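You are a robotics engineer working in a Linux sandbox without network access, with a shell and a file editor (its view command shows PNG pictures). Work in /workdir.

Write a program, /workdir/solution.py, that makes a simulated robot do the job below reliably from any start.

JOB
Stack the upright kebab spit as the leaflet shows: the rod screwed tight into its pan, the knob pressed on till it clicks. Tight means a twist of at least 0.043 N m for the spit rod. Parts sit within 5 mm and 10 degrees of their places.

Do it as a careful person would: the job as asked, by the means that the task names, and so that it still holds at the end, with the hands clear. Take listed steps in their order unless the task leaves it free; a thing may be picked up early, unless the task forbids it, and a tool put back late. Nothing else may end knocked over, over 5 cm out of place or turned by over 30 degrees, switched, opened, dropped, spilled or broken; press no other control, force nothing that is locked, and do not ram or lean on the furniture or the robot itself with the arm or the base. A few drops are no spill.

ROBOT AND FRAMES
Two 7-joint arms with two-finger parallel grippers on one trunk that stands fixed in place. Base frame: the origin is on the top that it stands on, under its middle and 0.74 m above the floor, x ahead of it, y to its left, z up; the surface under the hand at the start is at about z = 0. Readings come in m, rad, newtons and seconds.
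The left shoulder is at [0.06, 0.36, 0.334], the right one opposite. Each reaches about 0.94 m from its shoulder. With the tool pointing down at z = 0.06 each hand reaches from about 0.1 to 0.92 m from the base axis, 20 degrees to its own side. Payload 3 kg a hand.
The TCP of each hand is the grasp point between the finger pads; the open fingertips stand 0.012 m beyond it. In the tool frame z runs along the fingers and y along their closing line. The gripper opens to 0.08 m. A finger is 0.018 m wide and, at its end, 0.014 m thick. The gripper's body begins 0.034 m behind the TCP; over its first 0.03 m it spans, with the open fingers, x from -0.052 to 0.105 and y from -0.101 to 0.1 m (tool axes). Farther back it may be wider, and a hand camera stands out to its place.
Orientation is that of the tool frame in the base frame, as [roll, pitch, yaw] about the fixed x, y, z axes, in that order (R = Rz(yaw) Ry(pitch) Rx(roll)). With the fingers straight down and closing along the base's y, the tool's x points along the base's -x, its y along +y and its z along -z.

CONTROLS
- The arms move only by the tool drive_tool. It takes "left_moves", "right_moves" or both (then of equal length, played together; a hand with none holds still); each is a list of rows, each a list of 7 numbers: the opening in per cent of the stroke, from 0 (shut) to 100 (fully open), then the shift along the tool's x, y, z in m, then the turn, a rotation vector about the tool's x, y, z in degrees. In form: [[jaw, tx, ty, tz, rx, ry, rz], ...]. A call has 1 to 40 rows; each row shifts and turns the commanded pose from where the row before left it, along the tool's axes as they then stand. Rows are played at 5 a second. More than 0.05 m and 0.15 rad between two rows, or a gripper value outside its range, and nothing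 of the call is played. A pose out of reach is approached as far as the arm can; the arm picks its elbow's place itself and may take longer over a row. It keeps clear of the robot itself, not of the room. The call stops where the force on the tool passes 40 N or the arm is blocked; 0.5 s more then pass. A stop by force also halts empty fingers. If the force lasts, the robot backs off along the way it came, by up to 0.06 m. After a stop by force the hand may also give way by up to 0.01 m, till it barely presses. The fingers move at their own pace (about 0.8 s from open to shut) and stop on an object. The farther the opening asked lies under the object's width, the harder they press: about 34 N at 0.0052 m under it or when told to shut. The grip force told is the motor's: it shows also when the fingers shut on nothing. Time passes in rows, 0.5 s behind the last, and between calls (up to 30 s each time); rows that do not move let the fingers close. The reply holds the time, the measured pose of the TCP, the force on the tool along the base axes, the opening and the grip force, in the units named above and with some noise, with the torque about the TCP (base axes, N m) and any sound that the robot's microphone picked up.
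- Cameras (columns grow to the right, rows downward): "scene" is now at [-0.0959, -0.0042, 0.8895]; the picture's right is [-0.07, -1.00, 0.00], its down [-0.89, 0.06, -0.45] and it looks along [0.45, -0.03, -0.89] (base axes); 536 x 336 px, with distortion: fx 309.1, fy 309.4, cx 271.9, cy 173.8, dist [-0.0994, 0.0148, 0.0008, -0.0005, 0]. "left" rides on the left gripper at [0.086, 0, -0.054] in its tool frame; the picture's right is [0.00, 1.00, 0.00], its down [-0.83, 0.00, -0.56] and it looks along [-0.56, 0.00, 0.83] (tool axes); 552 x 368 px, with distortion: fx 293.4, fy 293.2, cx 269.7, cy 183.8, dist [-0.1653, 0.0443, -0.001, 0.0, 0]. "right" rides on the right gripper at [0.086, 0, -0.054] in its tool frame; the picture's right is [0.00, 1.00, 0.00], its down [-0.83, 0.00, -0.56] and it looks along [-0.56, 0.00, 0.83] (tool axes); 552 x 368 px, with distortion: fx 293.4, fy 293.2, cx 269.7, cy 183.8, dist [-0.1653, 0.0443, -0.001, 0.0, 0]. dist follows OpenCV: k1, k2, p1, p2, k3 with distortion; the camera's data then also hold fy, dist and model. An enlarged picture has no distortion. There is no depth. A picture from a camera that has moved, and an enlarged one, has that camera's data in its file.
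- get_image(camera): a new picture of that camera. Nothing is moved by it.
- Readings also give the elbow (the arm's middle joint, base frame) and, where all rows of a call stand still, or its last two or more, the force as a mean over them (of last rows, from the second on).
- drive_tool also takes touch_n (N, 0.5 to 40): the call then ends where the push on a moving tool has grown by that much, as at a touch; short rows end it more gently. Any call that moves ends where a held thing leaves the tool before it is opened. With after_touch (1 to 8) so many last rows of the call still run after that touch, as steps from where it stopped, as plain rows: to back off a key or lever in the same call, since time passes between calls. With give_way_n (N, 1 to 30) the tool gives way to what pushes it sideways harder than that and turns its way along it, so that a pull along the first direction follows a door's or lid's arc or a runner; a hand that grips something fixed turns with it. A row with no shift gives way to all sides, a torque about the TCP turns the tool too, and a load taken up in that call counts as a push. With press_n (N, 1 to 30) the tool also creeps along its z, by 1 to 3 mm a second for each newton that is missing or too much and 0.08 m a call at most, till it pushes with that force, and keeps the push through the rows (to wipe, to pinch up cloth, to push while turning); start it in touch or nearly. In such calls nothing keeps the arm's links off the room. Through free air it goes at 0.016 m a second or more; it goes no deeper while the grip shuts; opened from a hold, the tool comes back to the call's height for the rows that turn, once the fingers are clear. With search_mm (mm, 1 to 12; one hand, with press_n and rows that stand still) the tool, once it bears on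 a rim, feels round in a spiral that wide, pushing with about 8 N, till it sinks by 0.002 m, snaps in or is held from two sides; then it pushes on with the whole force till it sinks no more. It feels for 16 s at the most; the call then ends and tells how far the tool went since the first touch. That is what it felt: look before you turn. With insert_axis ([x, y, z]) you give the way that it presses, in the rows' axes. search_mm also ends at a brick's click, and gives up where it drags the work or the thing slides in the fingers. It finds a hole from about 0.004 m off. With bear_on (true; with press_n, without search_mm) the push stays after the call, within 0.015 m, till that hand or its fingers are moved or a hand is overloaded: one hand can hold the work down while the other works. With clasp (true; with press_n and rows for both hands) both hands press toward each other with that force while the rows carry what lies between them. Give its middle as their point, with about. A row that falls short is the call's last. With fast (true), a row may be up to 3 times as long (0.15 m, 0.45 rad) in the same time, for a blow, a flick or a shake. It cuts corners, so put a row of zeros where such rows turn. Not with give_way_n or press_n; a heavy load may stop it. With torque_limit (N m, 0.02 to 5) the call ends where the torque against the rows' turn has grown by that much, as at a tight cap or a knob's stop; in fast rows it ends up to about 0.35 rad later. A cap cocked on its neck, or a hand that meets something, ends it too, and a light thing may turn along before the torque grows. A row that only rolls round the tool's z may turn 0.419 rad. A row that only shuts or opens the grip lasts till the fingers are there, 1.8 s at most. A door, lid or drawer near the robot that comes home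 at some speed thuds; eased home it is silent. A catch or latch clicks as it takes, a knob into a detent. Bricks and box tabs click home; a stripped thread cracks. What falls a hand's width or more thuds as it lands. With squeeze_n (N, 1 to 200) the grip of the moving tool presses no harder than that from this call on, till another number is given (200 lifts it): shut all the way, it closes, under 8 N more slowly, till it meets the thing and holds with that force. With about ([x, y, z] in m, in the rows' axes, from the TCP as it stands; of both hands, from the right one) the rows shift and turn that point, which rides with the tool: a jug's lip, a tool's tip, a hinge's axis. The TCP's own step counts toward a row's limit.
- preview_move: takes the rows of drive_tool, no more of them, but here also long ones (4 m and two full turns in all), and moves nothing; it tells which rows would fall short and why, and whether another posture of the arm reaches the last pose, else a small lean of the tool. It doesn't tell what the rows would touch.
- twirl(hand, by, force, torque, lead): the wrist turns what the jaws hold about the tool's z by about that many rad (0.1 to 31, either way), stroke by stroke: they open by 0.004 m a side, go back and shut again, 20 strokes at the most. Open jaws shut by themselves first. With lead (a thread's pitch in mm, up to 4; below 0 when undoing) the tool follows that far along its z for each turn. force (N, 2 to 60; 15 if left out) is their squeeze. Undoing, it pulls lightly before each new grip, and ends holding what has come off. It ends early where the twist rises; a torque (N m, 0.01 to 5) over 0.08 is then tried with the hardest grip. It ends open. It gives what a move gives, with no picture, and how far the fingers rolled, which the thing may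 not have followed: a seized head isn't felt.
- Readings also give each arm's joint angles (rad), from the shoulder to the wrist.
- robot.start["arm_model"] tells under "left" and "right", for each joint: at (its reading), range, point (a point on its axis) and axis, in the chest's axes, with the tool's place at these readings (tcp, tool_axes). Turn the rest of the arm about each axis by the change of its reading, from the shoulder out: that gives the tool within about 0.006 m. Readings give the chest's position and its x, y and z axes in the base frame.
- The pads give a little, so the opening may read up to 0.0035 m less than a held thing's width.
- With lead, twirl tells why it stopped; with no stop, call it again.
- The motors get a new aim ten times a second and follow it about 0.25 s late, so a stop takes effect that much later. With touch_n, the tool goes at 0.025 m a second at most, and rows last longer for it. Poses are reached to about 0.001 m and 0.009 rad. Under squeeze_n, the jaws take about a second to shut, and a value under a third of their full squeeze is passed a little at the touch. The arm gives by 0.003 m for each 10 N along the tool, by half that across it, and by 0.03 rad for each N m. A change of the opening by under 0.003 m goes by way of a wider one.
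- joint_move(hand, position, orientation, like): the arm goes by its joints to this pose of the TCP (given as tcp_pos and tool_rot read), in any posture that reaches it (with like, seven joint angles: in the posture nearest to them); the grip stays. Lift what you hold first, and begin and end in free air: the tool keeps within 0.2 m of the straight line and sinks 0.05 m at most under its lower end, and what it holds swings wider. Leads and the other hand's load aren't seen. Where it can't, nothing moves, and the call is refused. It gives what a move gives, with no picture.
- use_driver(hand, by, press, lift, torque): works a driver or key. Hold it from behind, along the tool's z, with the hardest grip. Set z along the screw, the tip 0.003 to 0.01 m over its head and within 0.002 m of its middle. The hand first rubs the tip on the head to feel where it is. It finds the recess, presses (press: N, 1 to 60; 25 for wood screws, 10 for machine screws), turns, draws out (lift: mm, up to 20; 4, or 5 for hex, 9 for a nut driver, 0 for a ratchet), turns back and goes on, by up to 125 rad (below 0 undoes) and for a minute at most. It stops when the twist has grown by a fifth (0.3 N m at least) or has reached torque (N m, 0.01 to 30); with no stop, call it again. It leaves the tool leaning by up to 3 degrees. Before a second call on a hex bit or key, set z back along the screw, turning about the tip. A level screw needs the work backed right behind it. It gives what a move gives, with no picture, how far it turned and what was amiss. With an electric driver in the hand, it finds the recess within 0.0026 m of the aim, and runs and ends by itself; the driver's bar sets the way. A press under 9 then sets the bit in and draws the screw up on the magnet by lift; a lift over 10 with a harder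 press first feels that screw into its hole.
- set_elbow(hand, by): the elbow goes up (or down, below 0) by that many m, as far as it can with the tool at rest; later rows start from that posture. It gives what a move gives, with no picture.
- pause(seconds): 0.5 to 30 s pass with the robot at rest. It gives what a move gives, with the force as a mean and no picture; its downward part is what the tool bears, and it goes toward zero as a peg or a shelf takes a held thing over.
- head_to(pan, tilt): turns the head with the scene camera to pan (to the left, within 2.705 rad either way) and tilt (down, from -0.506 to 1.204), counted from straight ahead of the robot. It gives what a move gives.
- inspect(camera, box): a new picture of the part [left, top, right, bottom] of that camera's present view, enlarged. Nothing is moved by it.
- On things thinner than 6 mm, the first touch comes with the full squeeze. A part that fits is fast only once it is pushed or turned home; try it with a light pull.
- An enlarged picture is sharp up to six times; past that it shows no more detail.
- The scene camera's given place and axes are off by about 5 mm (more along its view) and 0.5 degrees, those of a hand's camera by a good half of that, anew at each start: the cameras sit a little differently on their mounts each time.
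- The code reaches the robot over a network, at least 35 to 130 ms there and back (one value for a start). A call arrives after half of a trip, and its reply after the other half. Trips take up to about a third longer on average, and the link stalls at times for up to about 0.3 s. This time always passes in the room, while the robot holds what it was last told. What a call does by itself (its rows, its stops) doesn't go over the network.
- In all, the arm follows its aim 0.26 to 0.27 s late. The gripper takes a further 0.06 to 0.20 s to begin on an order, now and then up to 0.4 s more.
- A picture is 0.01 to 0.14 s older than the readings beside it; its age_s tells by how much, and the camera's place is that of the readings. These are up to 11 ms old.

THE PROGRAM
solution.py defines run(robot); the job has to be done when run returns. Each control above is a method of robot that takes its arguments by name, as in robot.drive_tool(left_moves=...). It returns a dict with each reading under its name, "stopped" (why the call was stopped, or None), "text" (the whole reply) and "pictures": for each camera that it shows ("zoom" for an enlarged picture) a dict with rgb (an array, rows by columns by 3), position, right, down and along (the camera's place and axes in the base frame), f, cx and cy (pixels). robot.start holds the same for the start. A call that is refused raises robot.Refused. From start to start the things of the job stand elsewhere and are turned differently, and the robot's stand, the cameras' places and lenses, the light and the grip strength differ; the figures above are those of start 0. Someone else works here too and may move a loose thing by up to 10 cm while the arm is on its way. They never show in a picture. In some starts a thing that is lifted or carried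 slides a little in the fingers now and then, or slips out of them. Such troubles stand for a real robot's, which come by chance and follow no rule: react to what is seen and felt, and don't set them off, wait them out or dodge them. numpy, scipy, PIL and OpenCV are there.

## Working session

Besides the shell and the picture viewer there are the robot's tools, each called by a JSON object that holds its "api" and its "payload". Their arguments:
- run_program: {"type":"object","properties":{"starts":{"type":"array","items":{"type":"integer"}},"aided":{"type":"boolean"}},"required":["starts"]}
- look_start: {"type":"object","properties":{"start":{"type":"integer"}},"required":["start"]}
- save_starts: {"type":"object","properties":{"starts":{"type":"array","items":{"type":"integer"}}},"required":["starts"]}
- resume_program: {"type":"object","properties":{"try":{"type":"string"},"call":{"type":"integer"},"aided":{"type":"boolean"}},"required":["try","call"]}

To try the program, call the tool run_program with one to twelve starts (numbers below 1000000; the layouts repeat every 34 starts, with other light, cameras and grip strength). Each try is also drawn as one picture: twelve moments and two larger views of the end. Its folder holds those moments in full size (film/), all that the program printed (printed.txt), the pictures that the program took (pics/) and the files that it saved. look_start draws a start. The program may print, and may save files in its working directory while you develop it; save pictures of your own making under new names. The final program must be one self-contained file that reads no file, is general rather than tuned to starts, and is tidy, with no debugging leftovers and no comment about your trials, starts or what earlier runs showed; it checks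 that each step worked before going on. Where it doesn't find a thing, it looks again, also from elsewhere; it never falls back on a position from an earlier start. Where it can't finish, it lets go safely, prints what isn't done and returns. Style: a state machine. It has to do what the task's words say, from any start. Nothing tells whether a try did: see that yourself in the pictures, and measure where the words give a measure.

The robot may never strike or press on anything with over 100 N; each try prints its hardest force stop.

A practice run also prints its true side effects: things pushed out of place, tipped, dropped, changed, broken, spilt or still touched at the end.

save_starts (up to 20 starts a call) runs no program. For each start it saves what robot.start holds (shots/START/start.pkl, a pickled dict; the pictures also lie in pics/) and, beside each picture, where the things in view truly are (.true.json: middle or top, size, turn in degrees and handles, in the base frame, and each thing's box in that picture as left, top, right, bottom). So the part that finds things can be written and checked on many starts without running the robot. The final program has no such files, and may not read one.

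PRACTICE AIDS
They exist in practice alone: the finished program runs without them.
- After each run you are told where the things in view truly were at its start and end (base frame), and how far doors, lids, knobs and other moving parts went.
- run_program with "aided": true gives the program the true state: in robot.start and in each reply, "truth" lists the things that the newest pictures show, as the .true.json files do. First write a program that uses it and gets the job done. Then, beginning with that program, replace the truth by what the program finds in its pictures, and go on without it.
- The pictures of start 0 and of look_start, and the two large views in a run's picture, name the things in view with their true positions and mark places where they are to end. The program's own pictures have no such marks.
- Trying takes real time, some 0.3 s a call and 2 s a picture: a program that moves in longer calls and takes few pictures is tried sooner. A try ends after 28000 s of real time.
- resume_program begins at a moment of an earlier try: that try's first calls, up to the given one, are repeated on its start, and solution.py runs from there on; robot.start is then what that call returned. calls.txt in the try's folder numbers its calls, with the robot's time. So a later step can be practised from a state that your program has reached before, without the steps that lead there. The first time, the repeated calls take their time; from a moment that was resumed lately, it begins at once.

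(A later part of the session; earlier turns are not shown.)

```bash
cd /workdir && cat src/e_arm.py src/b_view.py src/d_see.py
```

```text
# ---------------------------------------------------------------- the robot

class Link:
    """Calls the robot, and keeps its latest readings and the last sound that it heard."""

    def __init__(self, robot):
        self.robot, self.readings, self.sound = robot, dict(robot.start), None

    def call(self, control, **arguments):
        try:
            reply = getattr(self.robot, control)(**arguments)
        except self.robot.Refused as refusal:
            raise Retry(f"{control} was refused: {refusal}") from None
        self.readings.update(reply)
        self.sound = ([self.sound] + re.findall(r"\w+", str(reply.get("heard") or "")))[-1]
        return reply


class Arm:
    """One arm with its gripper and its camera."""

    def __init__(self, link, name):
        self.link, self.name = link, name
        self.chain = Chain(link.readings["arm_model"][name], link.readings["chest position"])
        picture = link.readings["pictures"][name]
        self.lens = View(picture, colour_cast(picture), self.pose)
        self.mount_error, self.calibrated = np.zeros(6), False
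        self.jaw = 100.0

    def read(self, what):
        return np.array(self.link.readings[f"{self.name}_{what}"], float)

    @property
    def pose(self):
        return self.read("tcp_pos"), Rotation.from_euler("xyz", self.read("tool_rot")).as_matrix()

    @property
    def posture(self):
        return self.read("joint angles")

    def camera(self):
        """The camera's place and line of sight in the tool's axes."""
        position, rotation = self.lens.tool
        return rotation.T @ (self.lens.position - position), rotation.T @ self.lens.axes[2]

    def drive(self, steps, **options):
        rows = [[self.jaw, *map(float, step)] for step in steps]
        return self.link.call("drive_tool", **{f"{self.name}_moves": rows}, **options)

    def move(self, position, rotation=None, step=0.015, **options):
        """Moves the tool along a straight line. Tells whether something stopped it."""
        start, frame = self.pose
        spin = Rotation.from_matrix(frame.T @ (frame if rotation is None else rotation)).as_rotvec()
        count = min(38, 1 + int(max(np.linalg.norm(position - start) / step, np.linalg.norm(spin) / 0.08)))
        frames = frame @ Rotation.from_rotvec(np.outer(np.arange(count) / count, spin)).as_matrix()
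        steps = [[*(f.T @ (position - start) / count), *np.degrees(spin / count)] for f in frames]
        return self.drive(steps + [np.zeros(6)] * 2, **options)["stopped"]

    def shift(self, offset, **options):
        return self.move(self.pose[0] + offset, **options)

    def go(self, q, splits=3):
        """Moves by the joints. Where the robot refuses, goes by halves, and drives the last short stretch."""
        position, rotation = self.chain.pose(q)
        try:
            return self.link.call("joint_move", hand=self.name, position=position.tolist(), like=q.tolist(),
                                  orientation=Rotation.from_matrix(rotation).as_euler("xyz").tolist())["stopped"]
        except Retry:
            if np.abs(q - self.posture).max() < 0.4:
                return self.move(position, rotation)
            if not splits:
                raise
        return self.go((q + self.posture) / 2, splits - 1) or self.go(q, splits - 1)

    def open(self, width=STROKE):
        self.jaw = 100 * min(width / STROKE, 1.0)
        self.drive([np.zeros(6)])

    def shut(self, force):
        self.jaw = 0.0
        self.drive([np.zeros(6)], squeeze_n=force)

    def holds(self, part):
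        return self.jaw == 0 and abs(self.read("width") - 2 * part.radius + 0.001) < 0.004

    def look(self, point=None, radius=None):
        """A picture from the hand camera: enlarged round a point, or else the whole view."""
        if point is None:
            picture = self.link.call("get_image", camera=self.name)["pictures"][self.name]
            return View(picture, self.lens.cast, self.pose, self.mount_error)
        (position, rotation), (first_position, first_rotation) = self.pose, self.lens.tool
        point = first_position + first_rotation @ rotation.T @ (point - position)
        half = self.lens.size * min(radius / abs(self.lens.metres_per_pixel(point)) / self.lens.size[1], 0.5)
        middle = np.clip(self.lens.project(point), half, self.lens.size - half)
        box = [int(v) for v in (*(middle - half), *(middle + half))]
        picture = self.link.call("inspect", camera=self.name, box=box)["pictures"]["zoom"]
        return View(picture, self.lens.cast, self.pose, self.mount_error)


# ---------------------------------------------------------------- pictures

# The range of hue (degrees) and of saturation that each kind of surface shows, in log colour ratios.
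PAINTS = {"onion": (-100, -10, 0.05, 2), "onion skin": (-60, -12, 0.28, 2),
          "tomato": (6, 40, 0.42, 3), "tomato skin": (2, 45, 0.76, 3),
          "zucchini": (78, 175, 0.07, 3), "zucchini skin": (108, 175, 0.25, 3),
          "lemon": (68, 97, 0.1, 3), "lemon skin": (68, 95, 0.6, 3),
          "patty": (9, 30, 0.22, 0.72), "knob": (28, 47, 0.2, 0.7), "holder": (46, 64, 0.16, 0.6),
          "table": (-165, -115, 0.1, 0.6)}
# The most saturation and lightness that each kind of grey surface shows.
GREYS = {"pan": (0.1, 95), "paper": (0.1, 300), "rod": (0.2, 300)}


def within(value, low, high, softness):
    return np.clip(np.minimum(value - low, high - value) / softness + 0.5, 0, 1)


def stands_out(middle, left, right):
    """How clearly a grey value is lighter than those on both its sides, from 0 to 1."""
    return np.clip((middle - np.maximum(left, right)) / (0.3 * middle + 1), 0, 1)


def chroma(colours):
    logs = np.log(colours + 5)
    return logs[..., :2] - logs[..., 1:]


def colour_cast(picture):
    """The chroma of a picture's white and light grey surfaces."""
    colours = picture["rgb"].reshape(-1, 3).astype(np.float32)
    tints = chroma(colours)
    white = ((np.linalg.norm(tints, axis=1) < 0.2) & (tints[:, 0] > -0.08)
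             & (colours.min(1) > np.median(colours)) & (colours.max(1) < 250))
    return np.median(tints[white], 0) if white.any() else np.zeros(2)


class View:
    """A picture and the camera that took it; for a hand camera also the tool's pose and the mount's error."""

    def __init__(self, picture, cast=(0, 0), tool=None, mount_error=np.zeros(6)):
        self.picture, self.cast, self.tool = picture, cast, tool
        self.image = cv2.GaussianBlur(picture["rgb"].astype(np.float32), (0, 0), 0.7)
        self.size = np.array(self.image.shape[1::-1])
        self.focus = np.array([picture["f"], picture.get("fy", picture["f"])])
        self.centre = np.array([picture["cx"], picture["cy"]])
        self.dist = picture.get("dist")
        self.mount(mount_error)

    def mount(self, error):
        """Places the camera, with its mount shifted and turned by the error in the tool's axes."""
        self.mount_error = error
        frame = np.eye(3) if self.tool is None else self.tool[1]
        self.position = self.picture["position"] + frame @ error[:3]
        self.axes = Rotation.from_rotvec(frame @ error[3:]).apply([self.picture[k] for k in ("right", "down", "along")])

    def project(self, points):
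        local = (points - self.position) @ self.axes.T
        flat = local[..., :2] / np.maximum(local[..., 2:], 1e-3)
        if self.dist is not None:
            k1, k2, p1, p2, k3 = self.dist
            x, y = np.moveaxis(flat, -1, 0)
            r = np.minimum(x * x + y * y, 2.0)
            gain = 1 + r * (k1 + r * (k2 + r * k3))
            flat = np.stack([x * gain + 2 * p1 * x * y + p2 * (r + 2 * x * x),
                             y * gain + 2 * p2 * x * y + p1 * (r + 2 * y * y)], -1)
        return flat * self.focus + self.centre

    def inside(self, pixels):
        return ((pixels >= 0) & (pixels <= self.size - 1)).all(-1)

    def metres_per_pixel(self, point):
        return float((point - self.position) @ self.axes[2]) / self.focus[0]

    def sample(self, pixels):
        """The colours at a two-dimensional array of pixels."""
        return cv2.remap(self.image, pixels.astype(np.float32), None, cv2.INTER_LINEAR, borderMode=cv2.BORDER_REPLICATE)

    def paint(self, kind, colours):
        """How well colours of this picture suit that kind of surface, from 0 to 1."""
        red, green = np.moveaxis(chroma(colours) - self.cast, -1, 0)
        saturation = np.hypot(red, green)
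        if kind in GREYS:
            most, lightest = GREYS[kind]
            return within(saturation, -1, most, 0.4 * most) * within(colours.max(-1), -99, lightest, 20)
        hue_low, hue_high, low, high = PAINTS[kind]
        return within(np.degrees(np.arctan2(green, red)), hue_low, hue_high, 4) * within(saturation, low, high, 0.05)


# ---------------------------------------------------------------- finding things

CELL = 0.002
WORK_AREA = np.array([[0.0, -0.54], [0.7, 0.64]])
LEAFLET_WIDTH = 0.42


def tile_boxes(view):
    """Boxes of a third of the picture's width that together cover the working area."""
    corners = view.project(np.array([[x, y, 0.0] for x in (0.0, 0.3, 0.68) for y in (-0.5, 0.0, 0.58)]))
    low, high = np.maximum(corners.min(0), 0), np.minimum(corners.max(0), view.size)
    size = view.size // 3
    starts = [np.linspace(a, b - s, math.ceil((b - a - 6) / (s - 6))).astype(int) for a, b, s in zip(low, high, size)]
    return [[int(u), int(v), int(u + size[0]), int(v + size[1])] for u in starts[0] for v in starts[1]]


class Map:
    """A level piece of the room as some views show it, seen from above."""

    def __init__(self, views, low, high, height, hides=None):
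        xs, ys = (np.arange(a, b, CELL) for a, b in zip(low, high))
        self.points = np.stack(np.meshgrid(xs, ys, [height], indexing="ij"), -1)[:, :, 0]
        self.view = views[0]
        colours, count = 0, 0
        for view in views:
            pixels = view.project(self.points)
            colours, count = colours + view.sample(pixels) * view.inside(pixels)[..., None], count + view.inside(pixels)
        self.colours = colours / np.maximum(count, 1)[..., None]
        self.seen = count > 0
        if hides:
            self.seen &= ~hides(self.view.position, self.points)

    def paint(self, kind):
        return (self.view.paint(kind, self.colours) * self.seen).astype(np.float32)

    def share(self, kind, inner, outer):
        """For each place, how much of a ring round it has that kind's colour."""
        reach = math.ceil(outer / CELL)
        ring = within(CELL * np.hypot(*np.mgrid[-reach:reach + 1, -reach:reach + 1]), inner, outer, CELL)
        return cv2.filter2D(self.paint(kind), -1, ring / ring.sum(), borderType=cv2.BORDER_CONSTANT)

    def blobs(self, kind, least):
        """(score, x, y) of the places where that kind's colour fills a disc of its size and no more, the best first."""
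        radius = SHAPES[kind][0]
        score = self.share(kind, 0.007 if kind in SLICES else -1, radius - 0.001)
        score -= 2 * self.share(kind, radius + 0.01, radius + 0.022)
        if f"{kind} skin" in PAINTS:
            score *= 0.4 + 0.8 * np.minimum(self.share(f"{kind} skin", radius - 0.006, radius + 0.008) / 0.08, 1)
        if kind == "tomato":
            score -= 0.6 * self.share("patty", 0.007, radius - 0.003)
        found = []
        while score.max() > least:
            best = np.unravel_index(score.argmax(), score.shape)
            found.append((float(score[best]), *self.points[best][:2]))
            score[np.linalg.norm(self.points - self.points[best], axis=-1) < 1.6 * radius] = 0
        return found

    def fallen_rod(self):
        """(score, rod) for the clearest grey line of the rod's length that is lighter than both its sides."""
        grey, steel = cv2.blur(self.colours.min(-1).astype(np.float32), (2, 2)), self.paint("rod")
        cells = CELL * np.moveaxis(np.mgrid[-55:56, -55:56], 0, -1)
        found = []
        for yaw in np.radians(np.arange(0, 180, 4)):
            frame = turn("z", yaw) @ turn("y", np.pi / 2)
            aside = np.round(0.009 / CELL * frame[:2, 1]).astype(int)
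            ridge = steel * stands_out(grey, np.roll(grey, aside, (0, 1)), np.roll(grey, -aside, (0, 1)))
            along, line = np.abs(cells @ frame[:2, 2]), np.abs(cells @ frame[:2, 1]) < 0.0016
            on, beyond = line & (along < 0.052), line & (along > 0.085) & (along < 0.11)
            score = cv2.filter2D(ridge, -1, on / on.sum() - beyond / beyond.sum())
            middle = self.points[np.unravel_index(score.argmax(), score.shape)]
            found.append((float(score.max()), Part("rod", middle, frame)))
        return max(found, key=lambda f: f[0])


def read_room(view):
    """The walls, where the table's colour ends, and the leaflet, a band of paper with table before and beside it."""
    plan = Map([view], (0.2, -0.6), (0.9, 0.9), 0.0)
    xs, ys = plan.points[:, 0, 0], plan.points[0, :, 1]
    table = cv2.blur(plan.paint("table"), (3, 3))
    side_wall = ys[np.flatnonzero(table.mean(0) > 0.2)[-1]]
    back_wall = xs[np.flatnonzero(table.mean(1) > 0.1)[-1]]
    ahead, aside = CELL * np.mgrid[-25:26, -125:126]
    sheet = (ahead >= 0) & (np.abs(aside) < LEAFLET_WIDTH / 2)
    before = (ahead < 0) & (ahead > -0.015) & (np.abs(aside) < LEAFLET_WIDTH / 2)
    beside = (ahead >= 0) & (ahead < 0.02) & (np.abs(aside) > LEAFLET_WIDTH / 2) & (np.abs(aside) < 0.23)
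    pattern = 2 * sheet / sheet.sum() - before / before.sum() - beside / beside.sum()
    score = cv2.filter2D(plan.paint("paper") - table, -1, pattern)
    score[(xs < 0.4) | (xs > back_wall - 0.12)] = -9
    front, middle, _ = plan.points[np.unravel_index(score.argmax(), score.shape)]
    return Room(side_wall - 0.008, back_wall - 0.008, front - 0.008,
                (middle - LEAFLET_WIDTH / 2 - 0.008, middle + LEAFLET_WIDTH / 2 + 0.008))


def find_things(views, hides, kinds, area=WORK_AREA, least=0.4):
    """The things of those kinds that the views show, the clearest first, each with its score."""
    plan = Map(views, *area, 0.014, hides)
    things = []
    blobs = [(*blob, kind) for kind in kinds for blob in plan.blobs(kind, least)]
    for score, x, y, kind in sorted(blobs, reverse=True):
        part = Part.standing(kind, (x, y), BOARD_TOP / 2 * (kind in SLICES))
        if all(part.distance(other) > 0.7 * (part.radius + other.radius) for _, other in things):
            things.append((score, part))
    return things
```

```bash
cd /workdir && cat src/d_shape.py dev_log.py brief.py
```

```text
# ---------------------------------------------------------------- fitting outlines

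# Each thing's edges: its silhouette, and circles that are a hole's rim or some other line.
# Each is the hull of a few rings (height, radius).
OUTLINES = {
    "pan": {"silhouette": [(0.018, 0.088)], "line": [(0.02, 0.024)], "hole": [(0.0189, 0.0033)]},
    "holder": {"silhouette": [(0.0, 0.0424), (0.04, 0.0424)], "line": [(0.04, 0.0424)]},
    "knob": {"silhouette": [(0.0, 0.0126), (0.01, 0.0134), (0.02, 0.0128), (0.0267, 0.0117), (0.03, 0.0052)],
             "line": [(0.0267, 0.0115)]},
    "rod": {"line": [(0.012, 0.004), (0.12, 0.004)]},
    "patty": {"silhouette": [(0.0, 0.024), (0.005, 0.028), (0.013, 0.028), (0.018, 0.024)], "hole": [(0.0174, 0.0054)]},
}
for _kind, _face in {"onion": 0.0262, "tomato": 0.026, "zucchini": 0.0224, "lemon": 0.0238}.items():
    _radius, _height = SHAPES[_kind]
    OUTLINES[_kind] = {"silhouette": [(_height * (1 + s) / 2, _radius + (_face - _radius) * s * s) for s in np.linspace(-1, 1, 5)],
                       "line": [(_height, _face)], "hole": [(_height - 0.0009, 0.0051)]}
CONTRAST = np.array([[1 / 3, 2, 0], [1 / 3, -2, 2], [1 / 3, 0, -2]])
EDGE_NOISE = 0.0004
FLAT = [0.01, 0.01, 0, 0, 0, 0]
THREAD_MIDDLE, THREAD_RADIUS = 0.0055, 0.003
NARROW = (0.003, 0.002, 0.001, 0.001)
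WIDE = (0.006, 0.004, 0.003, 0.002, 0.001)
WIDEST = (0.02, 0.014, 0.009, *WIDE, 0.001)


def hull_edge(view, part, rings, count):
    """Points round the hull of some rings as the view sees it, in the part's axes, and their normals in the picture."""
    angles = np.radians(np.arange(45, 405, 90 if part.kind == "holder" else 5))
    points = np.array([(r * math.cos(a), r * math.sin(a), h) for h, r in rings for a in angles])
    pixels = view.project(part.place(points))
    hull = cv2.convexHull(pixels.astype(np.float32), returnPoints=False)[:, 0]
    hull = np.append(hull, hull[0])
    way = np.append(0, np.cumsum(np.linalg.norm(np.diff(pixels[hull], axis=0), axis=1)))
    stops = np.linspace(0, way[-1], count, endpoint=False)
    points = np.stack([np.interp(stops, way, c) for c in points[hull].T], -1)
    along = unit(np.diff(pixels[hull], axis=0))[np.searchsorted(way, stops, "right") - 1]
    return points, along[:, ::-1] * [1, -1]


class Edge:
    """One of a part's edges, as found near to where a view should show it."""

    def __init__(self, view, part, reach, sort):
        hole = sort == "hole"
        self.view, self.scale = view, abs(view.metres_per_pixel(part.centre))
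        self.points, self.normals = hull_edge(view, part, OUTLINES[part.kind][sort], 24 if hole else 72)
        pixels = view.project(part.place(self.points))
        window = max(2, round(0.0015 / self.scale))
        span = math.ceil(2 * reach / self.scale) + 2 * window
        steps = np.arange(-span, span + 1)
        lines = pixels[:, None] + steps[:, None] * self.normals[:, None]
        sideways = self.normals[:, None, ::-1] * [1, -1]
        colours = np.mean([view.sample(lines + k * sideways) for k in (-1.5, 0, 1.5)], 0)
        slopes = gaussian_filter1d(colours @ CONTRAST, 1.0, 1, order=1) / (colours.mean((1, 2))[:, None, None] + 10)
        slope = np.maximum(slopes[..., 0], 0) if hole else np.linalg.norm(slopes, axis=-1)
        strength = np.sqrt(slope)
        if sort == "silhouette":
            paint = np.max([view.paint(kind, colours) for kind in (part.kind, f"{part.kind} skin") if kind in PAINTS or kind == "pan"], 0)
            paint = uniform_filter1d(paint, 2 * window + 1, 1)
            strength *= np.clip(0.2 + np.roll(paint, window + 1, 1) - np.roll(paint, -window - 1, 1), 0.1, 1)
        peaks = (slope > np.roll(slope, 1, 1)) & (slope >= np.roll(slope, -1, 1)) & (np.abs(steps) <= span - 2 * window)
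        score = strength * peaks * view.inside(lines) * np.exp(-0.5 * (steps * self.scale / reach) ** 2)
        rows, best = np.arange(len(pixels)), np.clip(score.argmax(1), 1, 2 * span - 1)
        before, at, after = (slope[rows, best + k] for k in (-1, 0, 1))
        fine = 0.5 * (before - after) / np.minimum(before + after - 2 * at, -1e-9)
        self.found = pixels + (steps[best] + np.clip(fine, -1, 1))[:, None] * self.normals
        self.visible = view.inside(pixels)
        self.strength = strength[rows, best] * (score[rows, best] > 0) * self.visible
        self.weights = np.minimum(self.strength / 0.12, 1)

    def misses(self, part):
        """How far the part's edge lies outside of what was found, in metres."""
        return ((self.view.project(part.place(self.points)) - self.found) * self.normals).sum(1) * self.scale

    def residuals(self, part, noise):
        misses = self.misses(part) / noise
        return np.sign(misses) * np.sqrt(np.log1p(misses ** 2) * self.weights * 12 / len(misses))

    def support(self, part):
        """How well the picture bears the edge out, from 0 to 1."""
        near = np.exp(-0.5 * (self.misses(part) / (0.0009 if part.kind == "patty" else 0.0006)) ** 2)
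        return float((np.tanh(self.strength / 0.2) * near).sum() / max(self.visible.sum(), len(near) / 2))


def fit(views, guess, spread, reaches=WIDE, axes=np.eye(3), sorts=None, mount_spread=None):
    """Fits a part's outline to the views. The spread tells how far it may be from the guess, along and about the axes.

    With a mount spread the error of the camera's mount is fitted too. Returns the part and each view's support.
    """
    sorts = [sort for sort in OUTLINES[guess.kind] if not sorts or sort in sorts]
    spread = np.append(spread, mount_spread or np.zeros(6))
    free = np.flatnonzero(spread)
    values = np.zeros(12)

    def unpack(x):
        values[free] = x * spread[free]
        if mount_spread:
            for view in views:
                view.mount(values[6:].copy())
        return guess.moved((values[:6].reshape(2, 3) @ axes.T).ravel())

    def residuals(x):
        part = unpack(x)
        return np.concatenate([x] + [edge.residuals(part, max(reach / 3, EDGE_NOISE)) for edge in edges])

    x = np.zeros(len(free))
    for reach in reaches:
        part = unpack(x)
        edges = [Edge(view, part, reach, sort) for sort in (sorts if reach <= NARROW[0] else sorts[:1]) for view in views]
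        x = least_squares(residuals, x, max_nfev=12, ftol=1e-4).x
    part = unpack(x)
    return part, np.reshape([edge.support(part) for edge in edges], (-1, len(views))).mean(0)


def fit_pan(view, guess, sorts):
    """The pan, if the view shows it within a few centimetres of the guess."""
    best = (0.4, None)
    for x, y in itertools.product((0, -0.02, 0.02), repeat=2):
        start = guess.moved(np.array([x, y, 0, 0, 0, 0]))
        pan, (support,) = fit([view], start, [0.01, 0.01, 0.004, 0, 0, 0], sorts=sorts)
        best = max(best, (support, pan), key=lambda f: f[0])
        if support > 0.6:
            break
    return best[1] and fit([view], Part.standing("pan", best[1].centre), FLAT, NARROW, sorts=sorts)[0]


def best_fit(fits):
    return max(fits, key=lambda f: f[1].mean())


def fit_loose(views, guess):
    """Fits a thing that lies somewhere near the guess. Returns it and each view's support."""
    if guess.kind == "rod" and guess.fallen:
        return fit_fallen_rod(views, guess)
    if guess.kind == "rod":
        holders = [Part.standing("holder", guess.centre, yaw=yaw) for yaw in (0, np.pi / 6, -np.pi / 6)]
        holder, support = best_fit(fit(views, g, [0.01, 0.01, 0, 0, 0, 0.3]) for g in holders)
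        return Part.standing("rod", holder.centre, ROD_FOOT_IN_HOLDER), support
    part, support = fit_resting(views, guess)
    if support.mean() < 0.7:
        sight = views[0].position - guess.centre
        others = [Part(guess.kind, guess.centre + sight * lift / sight[2], guess.frame) for lift in (0.01, 0.02)]
        if guess.kind == "knob":
            frames = turn("z", np.radians(np.arange(0, 360, 30))) @ turn("y", np.pi / 2)
            others += [Part("knob", guess.centre, frame) for frame in frames]
        other, other_support = best_fit(fit_resting(views, other) for other in others)
        if other_support.mean() > support.mean() + 0.08:
            return other, other_support
    return part, support


def fit_resting(views, guess):
    """Fits place and tilt, and takes the thing for upright where a tilt is slight or explains nothing."""
    if guess.fallen:
        return fit(views, guess, [0.01, 0.01, 0.006, 0.05, 0.05, 0.3])
    tilted = fit(views, guess, [0.01, 0.01, 0.006, 0.15, 0.15, 0])
    upright = fit(views, Part(guess.kind, tilted[0].centre, np.eye(3)), [0.002, 0.002, 0.004, 0, 0, 0], NARROW)
    slight = angle_between(tilted[0].axis, UP) < math.radians(15 if guess.kind == "knob" else 4.5)
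    return upright if slight else best_fit([upright, tilted])


def fit_fallen_rod(views, guess):
    """Closes in on the light line that all views show near the guess. Its foot is the end with the dark thread."""
    def lightness(view, along, aside):
        across = unit(np.cross(axes, middles - view.position))
        return view.sample(view.project((middles + aside * across)[:, None] + axes[:, None] * along[:, None])).min(-1)

    def darkening(view, way):
        along = way * np.arange(0.046, 0.065, 0.0005)
        profile = np.mean([lightness(view, along, aside)[0] for aside in (-0.002, 0, 0.002)], 0)
        profile = np.log(uniform_filter1d(profile, 5) + 10)
        return (profile[:-7] - profile[7:]).max()

    random = np.random.default_rng(0)
    ends = np.array([guess.at(0), guess.at(guess.height)]) + random.normal(0, 0.015, (8000, 2, 3))
    stops = np.linspace(-0.07, 0.07, 29)
    for blur in np.geomspace(0.005, 0.0005, 8):
        ends[..., 2] = np.maximum(ends[..., 2], 0.003)
        middles, axes = ends.mean(1), unit(ends[:, 1] - ends[:, 0])
        support = np.array([stands_out(*(lightness(view, stops, aside) for aside in (0, -0.006, 0.006))).mean(1)
                            for view in views])
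        best = np.argsort(-support.sum(0))[:60]
        ends = random.choice(ends[best], 3000) + random.normal(0, blur, (3000, 2, 3))
    middles, axes = middles[best].mean(0, keepdims=True), unit(axes[best].mean(0, keepdims=True))
    way = min((1, -1), key=lambda way: sum(darkening(view, way) for view in views))
    return Part("rod", middles[0], swing(UP, way * axes[0])), support[:, best].mean(1)


def fit_held(view, grasped):
    """The thing between the fingers: as it was grasped, unless it has clearly slid or tipped. None if it does not show."""
    axes = view.tool[1]
    part, (support,) = fit([view], grasped, [0.002, 0.001, 0.002, 0.08, 0.08, 0], NARROW, axes)
    best = (support + 0.05, part)
    for slide, sink, tip in itertools.product((-0.007, 0, 0.007), (-0.005, 0, 0.005), (-0.3, 0, 0.3)):
        guess = grasped.moved(np.append(axes @ [slide, 0, sink], axes[:, 1] * tip))
        part, (support,) = fit([view], guess, [0.004, 0.002, 0.004, 0.15, 0.2, 0], axes=axes)
        best = max(best, (support - 3 * np.linalg.norm(part.centre - grasped.centre), part), key=lambda f: f[0])
    return best[1] if best[0] > 0.4 else None


def fit_on_spit(view, kind, pan, lowest):
    """The thing that the view shows on the spit with its foot at that height or above, or None."""
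    angles = np.radians(np.arange(0, 360, 10))
    face = np.array([[(r * math.cos(a), r * math.sin(a), SHAPES[kind][1]) for a in angles] for r in (0.012, 0.016, 0.02)])
    best = (0.52, None)
    for foot in np.arange(lowest, SPIT_TOP + 0.004, 1 if kind == "rod" else 0.007):
        guess = Part.standing(kind, pan.centre, foot)
        tilt = 0.05 if foot == lowest else 0.15
        part, (support,) = fit([view], guess, [0.001, 0.001, 0.003, tilt, tilt, 0], NARROW, sorts=("silhouette", "line"))
        if kind == "tomato":
            support *= 1 - view.paint("patty", view.sample(view.project(part.place(face)))).mean()
        best = max(best, (support - 0.08 * (foot > lowest), part), key=lambda f: f[0])
    return best[1]


def find_thread(view, foot, reach):
    """The middle of the rod's bright thread, seen against the dark pan within reach of its foot, or None."""
    across = np.arange(-reach - 0.012, reach + 0.012, 0.0002)
    offsets = np.stack(np.meshgrid(across, across), -1)
    points = foot + offsets @ view.axes[:2]
    grey = view.sample(view.project(points)).mean(-1)
    ground = cv2.morphologyEx(grey, cv2.MORPH_OPEN, np.ones((45, 45), np.uint8))
    shaft = np.roll(cv2.dilate(grey, np.ones((3, 3), np.uint8)), -35, 0)
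    shine = (grey - np.maximum(np.maximum(ground, shaft), np.median(grey))) / (np.median(grey) + 20)
    blob = cv2.blur(np.clip(shine, 0, 0.8), (15, 25)) * (np.linalg.norm(offsets, axis=-1) < reach)
    if blob.max() < 0.15:
        return None
    near = np.linalg.norm(offsets - offsets[np.unravel_index(blob.argmax(), blob.shape)], axis=-1) < 0.005
    return np.average(points[near], 0, np.clip(shine[near] - 0.2, 1e-6, 0.3))


def fit_held_rod(view, rod, reach):
    """Swings a held rod about the fingers till its thread lies where the view shows it. None if it shows none."""
    pivot = rod.abreast(view.tool[0])
    thread = find_thread(view, rod.at(0), reach)
    if thread is None:
        return None
    ray = unit(thread - view.position)
    for _ in range(3):
        seen_at = rod.at(THREAD_MIDDLE - THREAD_RADIUS / math.tan(max(angle_between(ray, -rod.axis), 0.3)))
        hit = view.position + ray * ((seen_at - view.position) @ rod.axis) / (ray @ rod.axis)
        rod = rod.swung(pivot, unit(pivot - hit))
    return rod


# ---- development harness (not part of the final program)
import pickle, sys, time
np.set_printoptions(precision=4, suppress=True, linewidth=190)
LOG = []; JOB = [None]; TRUTH = [[]]; STATE = ['']
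NAMES = {'spit drip pan': 'pan', 'onion slice': 'onion', 'kefta patty': 'patty', 'tomato slice': 'tomato', 'zucchini slice': 'zucchini',
         'lemon slice': 'lemon', 'spit rod': 'rod', 'spit knob': 'knob', 'rod holder': 'holder'}
_out = open('log.txt', 'w'); _print = print
def print(*a, **k):
    _print(*a, **k, file=_out, flush=True)
    if a and isinstance(a[0], str) and (a[0].startswith(('Not done', 'The spit')) or a[0].split(':')[0] in STEPS): _print(' '.join(map(str, a))[:110])
_call = Link.call
def _logged(self, control, **arguments):
    try: reply = _call(self, control, **arguments)
    except Retry as e:
        print('    REFUSED', STATE[0], e, arguments.get('position')); raise
    job = JOB[0]
    if 'truth' in reply: TRUTH[0] = reply['truth']
    if reply.get('pictures'):
        cam = arguments['camera']; pic = list(reply['pictures'].values())[0]
        arm = {a.name: a for a in job.arms}.get(cam)
        LOG.append(dict(state=STATE[0], kind=job.kind, step=job.step, cam=cam, control=control, pic={k: v for k, v in pic.items() if k != 'rgb'},
                        tool=arm and arm.pose, width=arm and float(arm.read('width')), truth=reply.get('truth'), mount=arm and arm.mount_error,
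                        part=job.part and (job.part.centre, job.part.axis), held=job.held and (job.held.centre, job.held.axis), pan=job.pan and job.pan.centre))
    extra = [l for l in reply['text'].split('\n') if not l.startswith(('left_', 'right_', 'chest', 'head pan', 'clock', 'truth', 'stops so far', 'hardest press', 'stopped')) and 'joints allow' not in l and l.strip()]
    if not reply.get('pictures') and (reply.get('stopped') or extra):
        a = job.arm
        print(f"    [{STATE[0]}] {control} t={reply['clock']} p={a.pose[0]} F={a.read('force')} w={a.read('width')}", f'foot={job.foot_height:.4f} {((job.held.out_of(*a.pose).at(0) - job.pan.centre)[:2] * 1000).round(1)}' if job.held else '', (reply.get('stopped') or '').split('; the commanded')[0].replace('the force on the tool changed by as much as was asked', 'TOUCH')[:140], [e[:140] for e in extra])
    return reply
Link.call = _logged
def _wrap(name):
    f = getattr(Job, name)
    def g(self, *a, **k):
        STATE[0] = name; t0 = time.process_time()
        try: return f(self, *a, **k)
        finally:
            if name in ('survey', 'search', 'calibrate', 'screw_rod', 'verify', 'recover', 'finish') or time.process_time() - t0 > 8: print(f"{self.link.readings['clock']:.0f}s {name} {self.kind} {self.arm.name} pics={len(LOG)} cpu={time.process_time() - t0:.1f}")
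    setattr(Job, name, g)
for _n in 'withdraw survey search calibrate choose examine grasp lift raise_rod carry seat_rod screw_rod thread_slice set_knob press_knob verify recover put_down finish give_up'.split():
    if hasattr(Job, _n): _wrap(_n)
def _true(kind, near):
    c = [t for t in TRUTH[0] if NAMES.get(t['name']) == kind]
    if not c: return ''
    t = min(c, key=lambda t: np.linalg.norm(np.subtract(t['centre'], near)))
    return f"err {((near - t['centre']) * 1000).round(1)} tilt {t['tilt']}"
def _spy(name, show):
    f = globals()[name]
    def g(*a, **k):
        r = f(*a, **k); print('      ' + name, show(r, *a)); return r
    globals()[name] = g
_fit = fit; LAST = [None]
def fit(*a, **k):
    r = _fit(*a, **k); r[0].support = r[1].round(2); return r
def _tilt(p): return round(math.degrees(angle_between(p.axis, UP)), 1)
_spy('fit_loose', lambda r, v, g: f"{g.kind} {r[0].centre} tilt {_tilt(r[0])} s={r[1].round(2)} {_true(g.kind, r[0].centre)}")
_spy('fit_pan', lambda r, v, g, s: r and f"{STATE[0]} d={((r.centre - g.centre)[:2] * 1000).round(1)} s={r.support} {_true('pan', r.centre)}")
_spy('fit_held', lambda r, v, g: r and f"d={(v.tool[1].T @ (r.at(0) - g.at(0)) * 1000).round(1)} tip={np.degrees(v.tool[1].T @ (r.axis - g.axis))[:2].round(1)} s={r.support} {_true(g.kind, r.centre)}")
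_spy('fit_held_rod', lambda r, v, g, reach: r and f"d={(v.tool[1].T @ (r.at(0) - g.at(0)) * 1000).round(1)} {_true(g.kind, r.centre)}")
_spy('fit_on_spit', lambda r, v, k, p, low: r and f"dz={(r.at(0)[2] - low) * 1000:.1f} s={r.support} {_true(k, r.centre)}")
_hover = Job.hover
def _hover_logged(self, plan):
    print(f"  HOVER {plan.part.kind} {self.arm.name} lean={math.degrees(math.asin(plan.rotation[2, 0])):.0f} cost={plan.cost:.1f} z={plan.position[2] - plan.part.at(0)[2]:.4f}"); return _hover(self, plan)
Job.hover = _hover_logged
_note = Job.note
def _note_logged(self, found):
    print('  THINGS', ' '.join(f"{t.kind[:3]} {s:.2f} {t.centre[:2].round(2)}" for s, t in found if t.kind != 'knob' or s > .72)); return _note(self, found)
Job.note = _note_logged
_feel = Job.feel_in
def _feel_logged(self, *a):
    r = _feel(self, *a); print('  IN', self.kind, (r * 1000).round(1), f'foot {self.foot_height:.4f}', ((self.held.out_of(*self.arm.pose).at(0) - self.pan.centre)[:2] * 1000).round(1)); return r
Job.feel_in = _feel_logged
def run(robot):
    JOB[0] = Job(robot); TRUTH[0] = robot.start.get('truth', [])
    try: JOB[0].run()
    finally: pickle.dump(LOG, open('log.pkl', 'wb'))
"""brief.py RUNPREFIX : only the unusual lines of each log"""
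import sys,glob,re
for d in sorted(glob.glob(f'/workdir/runs/{sys.argv[1]}*')):
    print('==',d.split('/')[-1]); hov=[]
    for l in open(d+'/log.txt'):
        l=l.rstrip(); nums=lambda k:[float(x) for x in re.search(k+r'=?\s?\[([^\]]*)\]',l).group(1).split()] if re.search(k+r'=?\s?\[([^\]]*)\]',l) else []
        show=True
        if 'HOVER' in l: w=l.split(); hov.append(f"{w[1][:3]}:{w[2][0]}{w[3][5:]}"); show=float(w[4][5:])>6
        elif 'THINGS' in l or 'fingers rolled: 12.0' in l or re.match(r'\d+s ',l): show=bool(re.search(r's (search|finish|give_up)|cpu=\d\d',l))
        elif 'fit_pan calibrate' in l: show=False
        elif 'fit_' in l and 'None' not in l:
            s=nums(' s'); e=nums('err'); dd=nums(' d'); tip=nums('tip')
            show=(s and min(s)<.65) or (e and max(map(abs,e))>2.9) or (dd and max(map(abs,dd))>3) or (tip and max(map(abs,tip))>4) or bool(re.search(r'tilt [1-9]\d',l))
        elif l.startswith('  IN'): show='[0. 0.]' not in l
        elif 'twist at' in l or 'torque grew' in l or 'snap' in l or 'The spit is' in l: show=False
        elif '[seat_rod]' in l and 'TOUCH' in l: show=False
        elif 'REFUSED' in l: show=False; hov.append('R')
        if show: print('  ',re.sub(r'\s+',' ',l)[:210])
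    print('  ',' '.join(hov))
```

```bash
cd /workdir && for s in 69 70 71; do echo == $s; cut -c1-230 runs/029_start$s/log.txt | head -32; done; ls runs/029_start69 runs/029_start69/pics | head -30
```

```text
== 69
  THINGS oni 1.20 [ 0.54 -0.3 ] lem 1.20 [ 0.46 -0.19] zuc 1.20 [ 0.37 -0.27] tom 1.10 [ 0.17 -0.05] pat 0.99 [0.25 0.14] pat 0.97 [0.11 0.14] kno 0.95 [0.46 0.03] pat 0.95 [0.47 0.25] hol 0.89 [0.42 0.34] rod 0.89 [0.42 0.34] kno
14s survey rod left pics=5 cpu=3.0
35s calibrate rod right pics=9 cpu=2.0
56s calibrate rod left pics=13 cpu=1.8
      fit_loose rod [0.4299 0.333  0.075 ] tilt 0.0 s=[0.77 0.86] err [-0.1 -1.   0. ] tilt 0
  HOVER rod left lean=0 cost=1.7 z=0.1120
      fit_loose rod [0.4299 0.333  0.075 ] tilt 0.0 s=[0.78 0.85 0.9 ] err [-0.1 -1.   0. ] tilt 0
SLIPPED rod [0.4146 0.2685 0.1882]
rod: it slipped from the fingers
89s recover rod left pics=16 cpu=0.0
  THINGS rod 2.00 [0.34 0.29] oni 1.20 [ 0.54 -0.3 ] lem 1.20 [ 0.46 -0.19] zuc 1.20 [ 0.37 -0.27] tom 1.11 [ 0.17 -0.05] pat 0.99 [0.25 0.14] kno 0.97 [0.46 0.03] pat 0.97 [0.11 0.14] pat 0.95 [0.47 0.25] hol 0.87 [0.42 0.34] rod
94s survey rod left pics=21 cpu=3.5
      fit_pan verify d=[ 0.1 -0.3] s=[0.91] err [-0.5 -1.3  0. ] tilt 0
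      fit_on_spit None
103s verify rod left pics=23 cpu=0.5
rod: it is not on the spit
103s recover rod left pics=23 cpu=0.0
  THINGS rod 2.00 [0.34 0.29] oni 1.20 [ 0.54 -0.3 ] lem 1.20 [ 0.46 -0.19] zuc 1.20 [ 0.36 -0.26] tom 1.10 [ 0.17 -0.05] pat 0.99 [0.25 0.14] pat 0.97 [0.11 0.14] kno 0.96 [0.46 0.03] pat 0.94 [0.47 0.25] hol 0.87 [0.42 0.34] rod
110s survey rod left pics=28 cpu=3.3
      fit_loose rod [0.3486 0.2943 0.0136] tilt 99.9 s=[0.97 1.  ] err [-1.4 -1.7  6.6] tilt 93
rod: neither hand can take it
122s recover rod left pics=30 cpu=0.0
  THINGS rod 2.00 [0.34 0.29] oni 1.20 [ 0.54 -0.3 ] lem 1.20 [ 0.46 -0.19] zuc 1.20 [ 0.37 -0.27] tom 1.10 [ 0.17 -0.05] pat 0.99 [0.25 0.14] pat 0.97 [0.11 0.14] kno 0.95 [0.47 0.03] pat 0.95 [0.47 0.25] hol 0.87 [0.42 0.34] rod
129s survey rod left pics=35 cpu=3.9
      fit_loose rod [0.4306 0.3341 0.075 ] tilt 0.0 s=[0.78 0.84] err [80.6 38.1 68. ] tilt 93
  HOVER rod right lean=0 cost=2.6 z=0.1120
      fit_loose rod [0.4308 0.3341 0.075 ] tilt 0.0 s=[0.74 0.86 0.92] err [80.8 38.1 68. ] tilt 93
rod: the fingers did not close on it
167s recover rod right pics=38 cpu=0.0
  THINGS rod 2.00 [0.34 0.29] oni 1.20 [ 0.54 -0.3 ] lem 1.20 [ 0.46 -0.19] zuc 1.20 [ 0.37 -0.27] tom 1.10 [ 0.17 -0.05] pat 0.99 [0.25 0.14] pat 0.97 [0.11 0.14] kno 0.96 [0.47 0.03] pat 0.95 [0.47 0.25] hol 0.87 [0.42 0.34] rod
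176s survey rod right pics=43 cpu=3.9
      fit_loose rod [0.4307 0.3344 0.075 ] tilt 0.0 s=[0.81 0.86] err [80.7 38.4 68. ] tilt 93
== 70
  THINGS lem 1.20 [ 0.49 -0.23] zuc 1.20 [ 0.09 -0.14] oni 1.19 [ 0.31 -0.21] tom 1.17 [ 0.16 -0.05] pat 0.96 [0.28 0.41] pat 0.95 [0.14 0.09] pat 0.95 [0.22 0.28] kno 0.92 [0.48 0.12] hol 0.83 [0.43 0.41] rod 0.83 [0.43 0.41]
15s survey rod left pics=7 cpu=3.1
41s calibrate rod right pics=11 cpu=2.2
65s calibrate rod left pics=15 cpu=2.3
      fit_loose rod [0.4334 0.4052 0.075 ] tilt 0.0 s=[0.9  0.89] err [-0.6 -0.8  0. ] tilt 0
  HOVER rod left lean=0 cost=1.6 z=0.1120
      fit_loose rod [0.4334 0.4052 0.075 ] tilt 0.0 s=[0.9  0.89 0.9 ] err [-0.6 -0.8  0. ] tilt 0
SLIPPED rod [0.4011 0.2795 0.1886]
rod: it slipped from the fingers
97s recover rod left pics=18 cpu=0.0
  THINGS rod 1.87 [0.35 0.36] lem 1.20 [ 0.49 -0.23] zuc 1.20 [ 0.09 -0.14] oni 1.19 [ 0.31 -0.21] tom 1.17 [ 0.16 -0.05] pat 0.96 [0.28 0.41] pat 0.95 [0.14 0.09] pat 0.95 [0.22 0.28] kno 0.93 [0.49 0.12] hol 0.79 [0.43 0.41] rod
103s survey rod left pics=25 cpu=4.0
      fit_pan verify d=[-0.2  0. ] s=[0.85] err [-0.8 -0.5  0. ] tilt 0
      fit_on_spit None
114s verify rod left pics=27 cpu=0.6
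rod: it is not on the spit
114s recover rod left pics=27 cpu=0.0
  THINGS rod 1.87 [0.35 0.36] lem 1.20 [ 0.49 -0.23] zuc 1.20 [ 0.09 -0.14] oni 1.19 [ 0.31 -0.21] tom 1.17 [ 0.16 -0.05] pat 0.96 [0.28 0.41] pat 0.96 [0.22 0.28] pat 0.95 [0.14 0.09] kno 0.92 [0.48 0.12] hol 0.80 [0.43 0.41] rod
120s survey rod left pics=34 cpu=3.7
      fit_loose rod [0.3704 0.342  0.0127] tilt 96.7 s=[0.97 0.94] err [ 3.4 -2.   1.7] tilt 97
rod: neither hand can take it
139s recover rod right pics=36 cpu=0.0
  THINGS rod 1.87 [0.35 0.36] lem 1.20 [ 0.49 -0.23] zuc 1.20 [ 0.09 -0.14] oni 1.19 [ 0.31 -0.21] tom 1.17 [ 0.16 -0.05] pat 0.96 [0.28 0.41] pat 0.96 [0.14 0.09] pat 0.95 [0.22 0.28] kno 0.94 [0.48 0.12] hol 0.80 [0.43 0.41] rod
149s survey rod right pics=43 cpu=4.1
      fit_loose rod [0.3739 0.3452 0.0033] tilt 90.2 s=[0.93 1.  ] err [ 6.9  1.2 -7.7] tilt 97
rod: neither hand can take it
163s recover rod right pics=45 cpu=0.0
  THINGS rod 1.87 [0.35 0.36] lem 1.20 [ 0.49 -0.23] zuc 1.20 [ 0.09 -0.14] oni 1.19 [ 0.31 -0.21] tom 1.17 [ 0.16 -0.05] pat 0.96 [0.28 0.41] pat 0.96 [0.22 0.28] pat 0.95 [0.14 0.09] kno 0.94 [0.48 0.12] hol 0.80 [0.43 0.41] rod
171s survey rod right pics=52 cpu=3.2
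      fit_loose rod [0.3694 0.3441 0.0118] tilt 97.4 s=[0.97 0.97] err [2.4 0.1 0.8] tilt 97
rod: neither hand can take it
188s recover rod right pics=54 cpu=0.0
== 71
  THINGS lem 1.20 [0.44 0.05] oni 1.20 [ 0.33 -0.12] zuc 1.20 [ 0.27 -0.37] tom 1.20 [ 0.24 -0.14] pat 0.98 [0.45 0.23] pat 0.96 [ 0.44 -0.05] kno 0.94 [ 0.21 -0.26] hol 0.94 [0.3  0.38] rod 0.94 [0.3  0.38] pat 0.92 [0.63 0.27]
13s survey rod left pics=5 cpu=3.0
42s calibrate rod right pics=9 cpu=1.9
73s calibrate rod left pics=13 cpu=2.3
      fit_loose rod [0.2885 0.3871 0.075 ] tilt 0.0 s=[0.69 0.86] err [-0.5 -0.9  0. ] tilt 0
  HOVER rod right lean=9 cost=3.1 z=0.1119
      fit_loose rod [0.2885 0.3872 0.075 ] tilt 0.0 s=[0.67 0.87 0.89] err [-0.5 -0.8  0. ] tilt 0
SLIPPED rod [0.2847 0.3452 0.1875]
rod: it slipped from the fingers
118s recover rod right pics=16 cpu=0.0
  THINGS rod 2.00 [0.23 0.31] lem 1.20 [0.44 0.05] oni 1.20 [ 0.33 -0.12] zuc 1.20 [ 0.27 -0.37] tom 1.20 [ 0.24 -0.14] pat 0.97 [ 0.44 -0.05] pat 0.96 [0.45 0.23] kno 0.93 [ 0.21 -0.26] pat 0.90 [0.63 0.27] hol 0.89 [0.3  0.38] r
123s survey rod right pics=21 cpu=3.5
      fit_pan verify d=[-0.1 -1.9] s=[0.9] err [-0.2 -1.2  0. ] tilt 0
      fit_on_spit None
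133s verify rod right pics=23 cpu=0.6
rod: it is not on the spit
133s recover rod right pics=23 cpu=0.0
  THINGS rod 2.00 [0.23 0.31] lem 1.20 [0.44 0.05] oni 1.20 [ 0.33 -0.12] zuc 1.20 [ 0.27 -0.36] tom 1.20 [ 0.24 -0.14] pat 0.97 [ 0.44 -0.05] pat 0.97 [0.45 0.23] kno 0.94 [ 0.21 -0.26] hol 0.89 [0.3  0.38] rod 0.89 [0.3  0.38] p
139s survey rod right pics=28 cpu=3.2
      fit_loose rod [0.2151 0.3353 0.0214] tilt 112.7 s=[1. 1.] err [-6.9  4.3 17.4] tilt 90
rod: neither hand can take it
161s recover rod left pics=30 cpu=0.0
  THINGS rod 2.00 [0.23 0.31] lem 1.20 [0.44 0.05] oni 1.20 [ 0.33 -0.12] zuc 1.20 [ 0.27 -0.37] tom 1.20 [ 0.24 -0.14] pat 0.97 [ 0.44 -0.05] pat 0.96 [0.45 0.23] kno 0.95 [ 0.21 -0.26] pat 0.91 [0.63 0.27] hol 0.90 [0.3  0.38] r
169s survey rod left pics=35 cpu=3.0
      fit_loose rod [0.2216 0.3327 0.0032] tilt 90.1 s=[1. 1.] err [-0.4  1.7 -0.8] tilt 90
rod: neither hand can take it
191s recover rod left pics=37 cpu=0.0
  THINGS rod 2.00 [0.23 0.32] lem 1.20 [0.44 0.05] oni 1.20 [ 0.33 -0.12] zuc 1.20 [ 0.27 -0.36] tom 1.20 [ 0.24 -0.14] pat 0.96 [ 0.44 -0.05] pat 0.96 [0.45 0.23] kno 0.93 [ 0.21 -0.26] pat 0.90 [0.63 0.27] hol 0.89 [0.3  0.38] r
200s survey rod left pics=42 cpu=2.9
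      fit_loose rod [0.2879 0.3856 0.075 ] tilt 0.0 s=[0.82 0.85] err [65.9 54.6 71. ] tilt 90
  HOVER rod right lean=9 cost=3.5 z=0.1119
      fit_loose rod [0.288  0.3857 0.075 ] tilt 0.0 s=[0.82 0.85 0.9 ] err [66.  54.7 71. ] tilt 90
runs/029_start69:
calls.txt
film
film.png
log.pkl
log.txt
pics
printed.txt
solution.py

runs/029_start69/pics:
000_left.json
000_left.png
000_right.json
000_right.png
000_scene.json
000_scene.png
008_scene.json
008_scene.png
009_zoom.json
009_zoom.png
010_zoom.json
010_zoom.png
011_zoom.json
011_zoom.png
012_zoom.json
012_zoom.png
016_zoom.json
016_zoom.png
018_zoom.json
```

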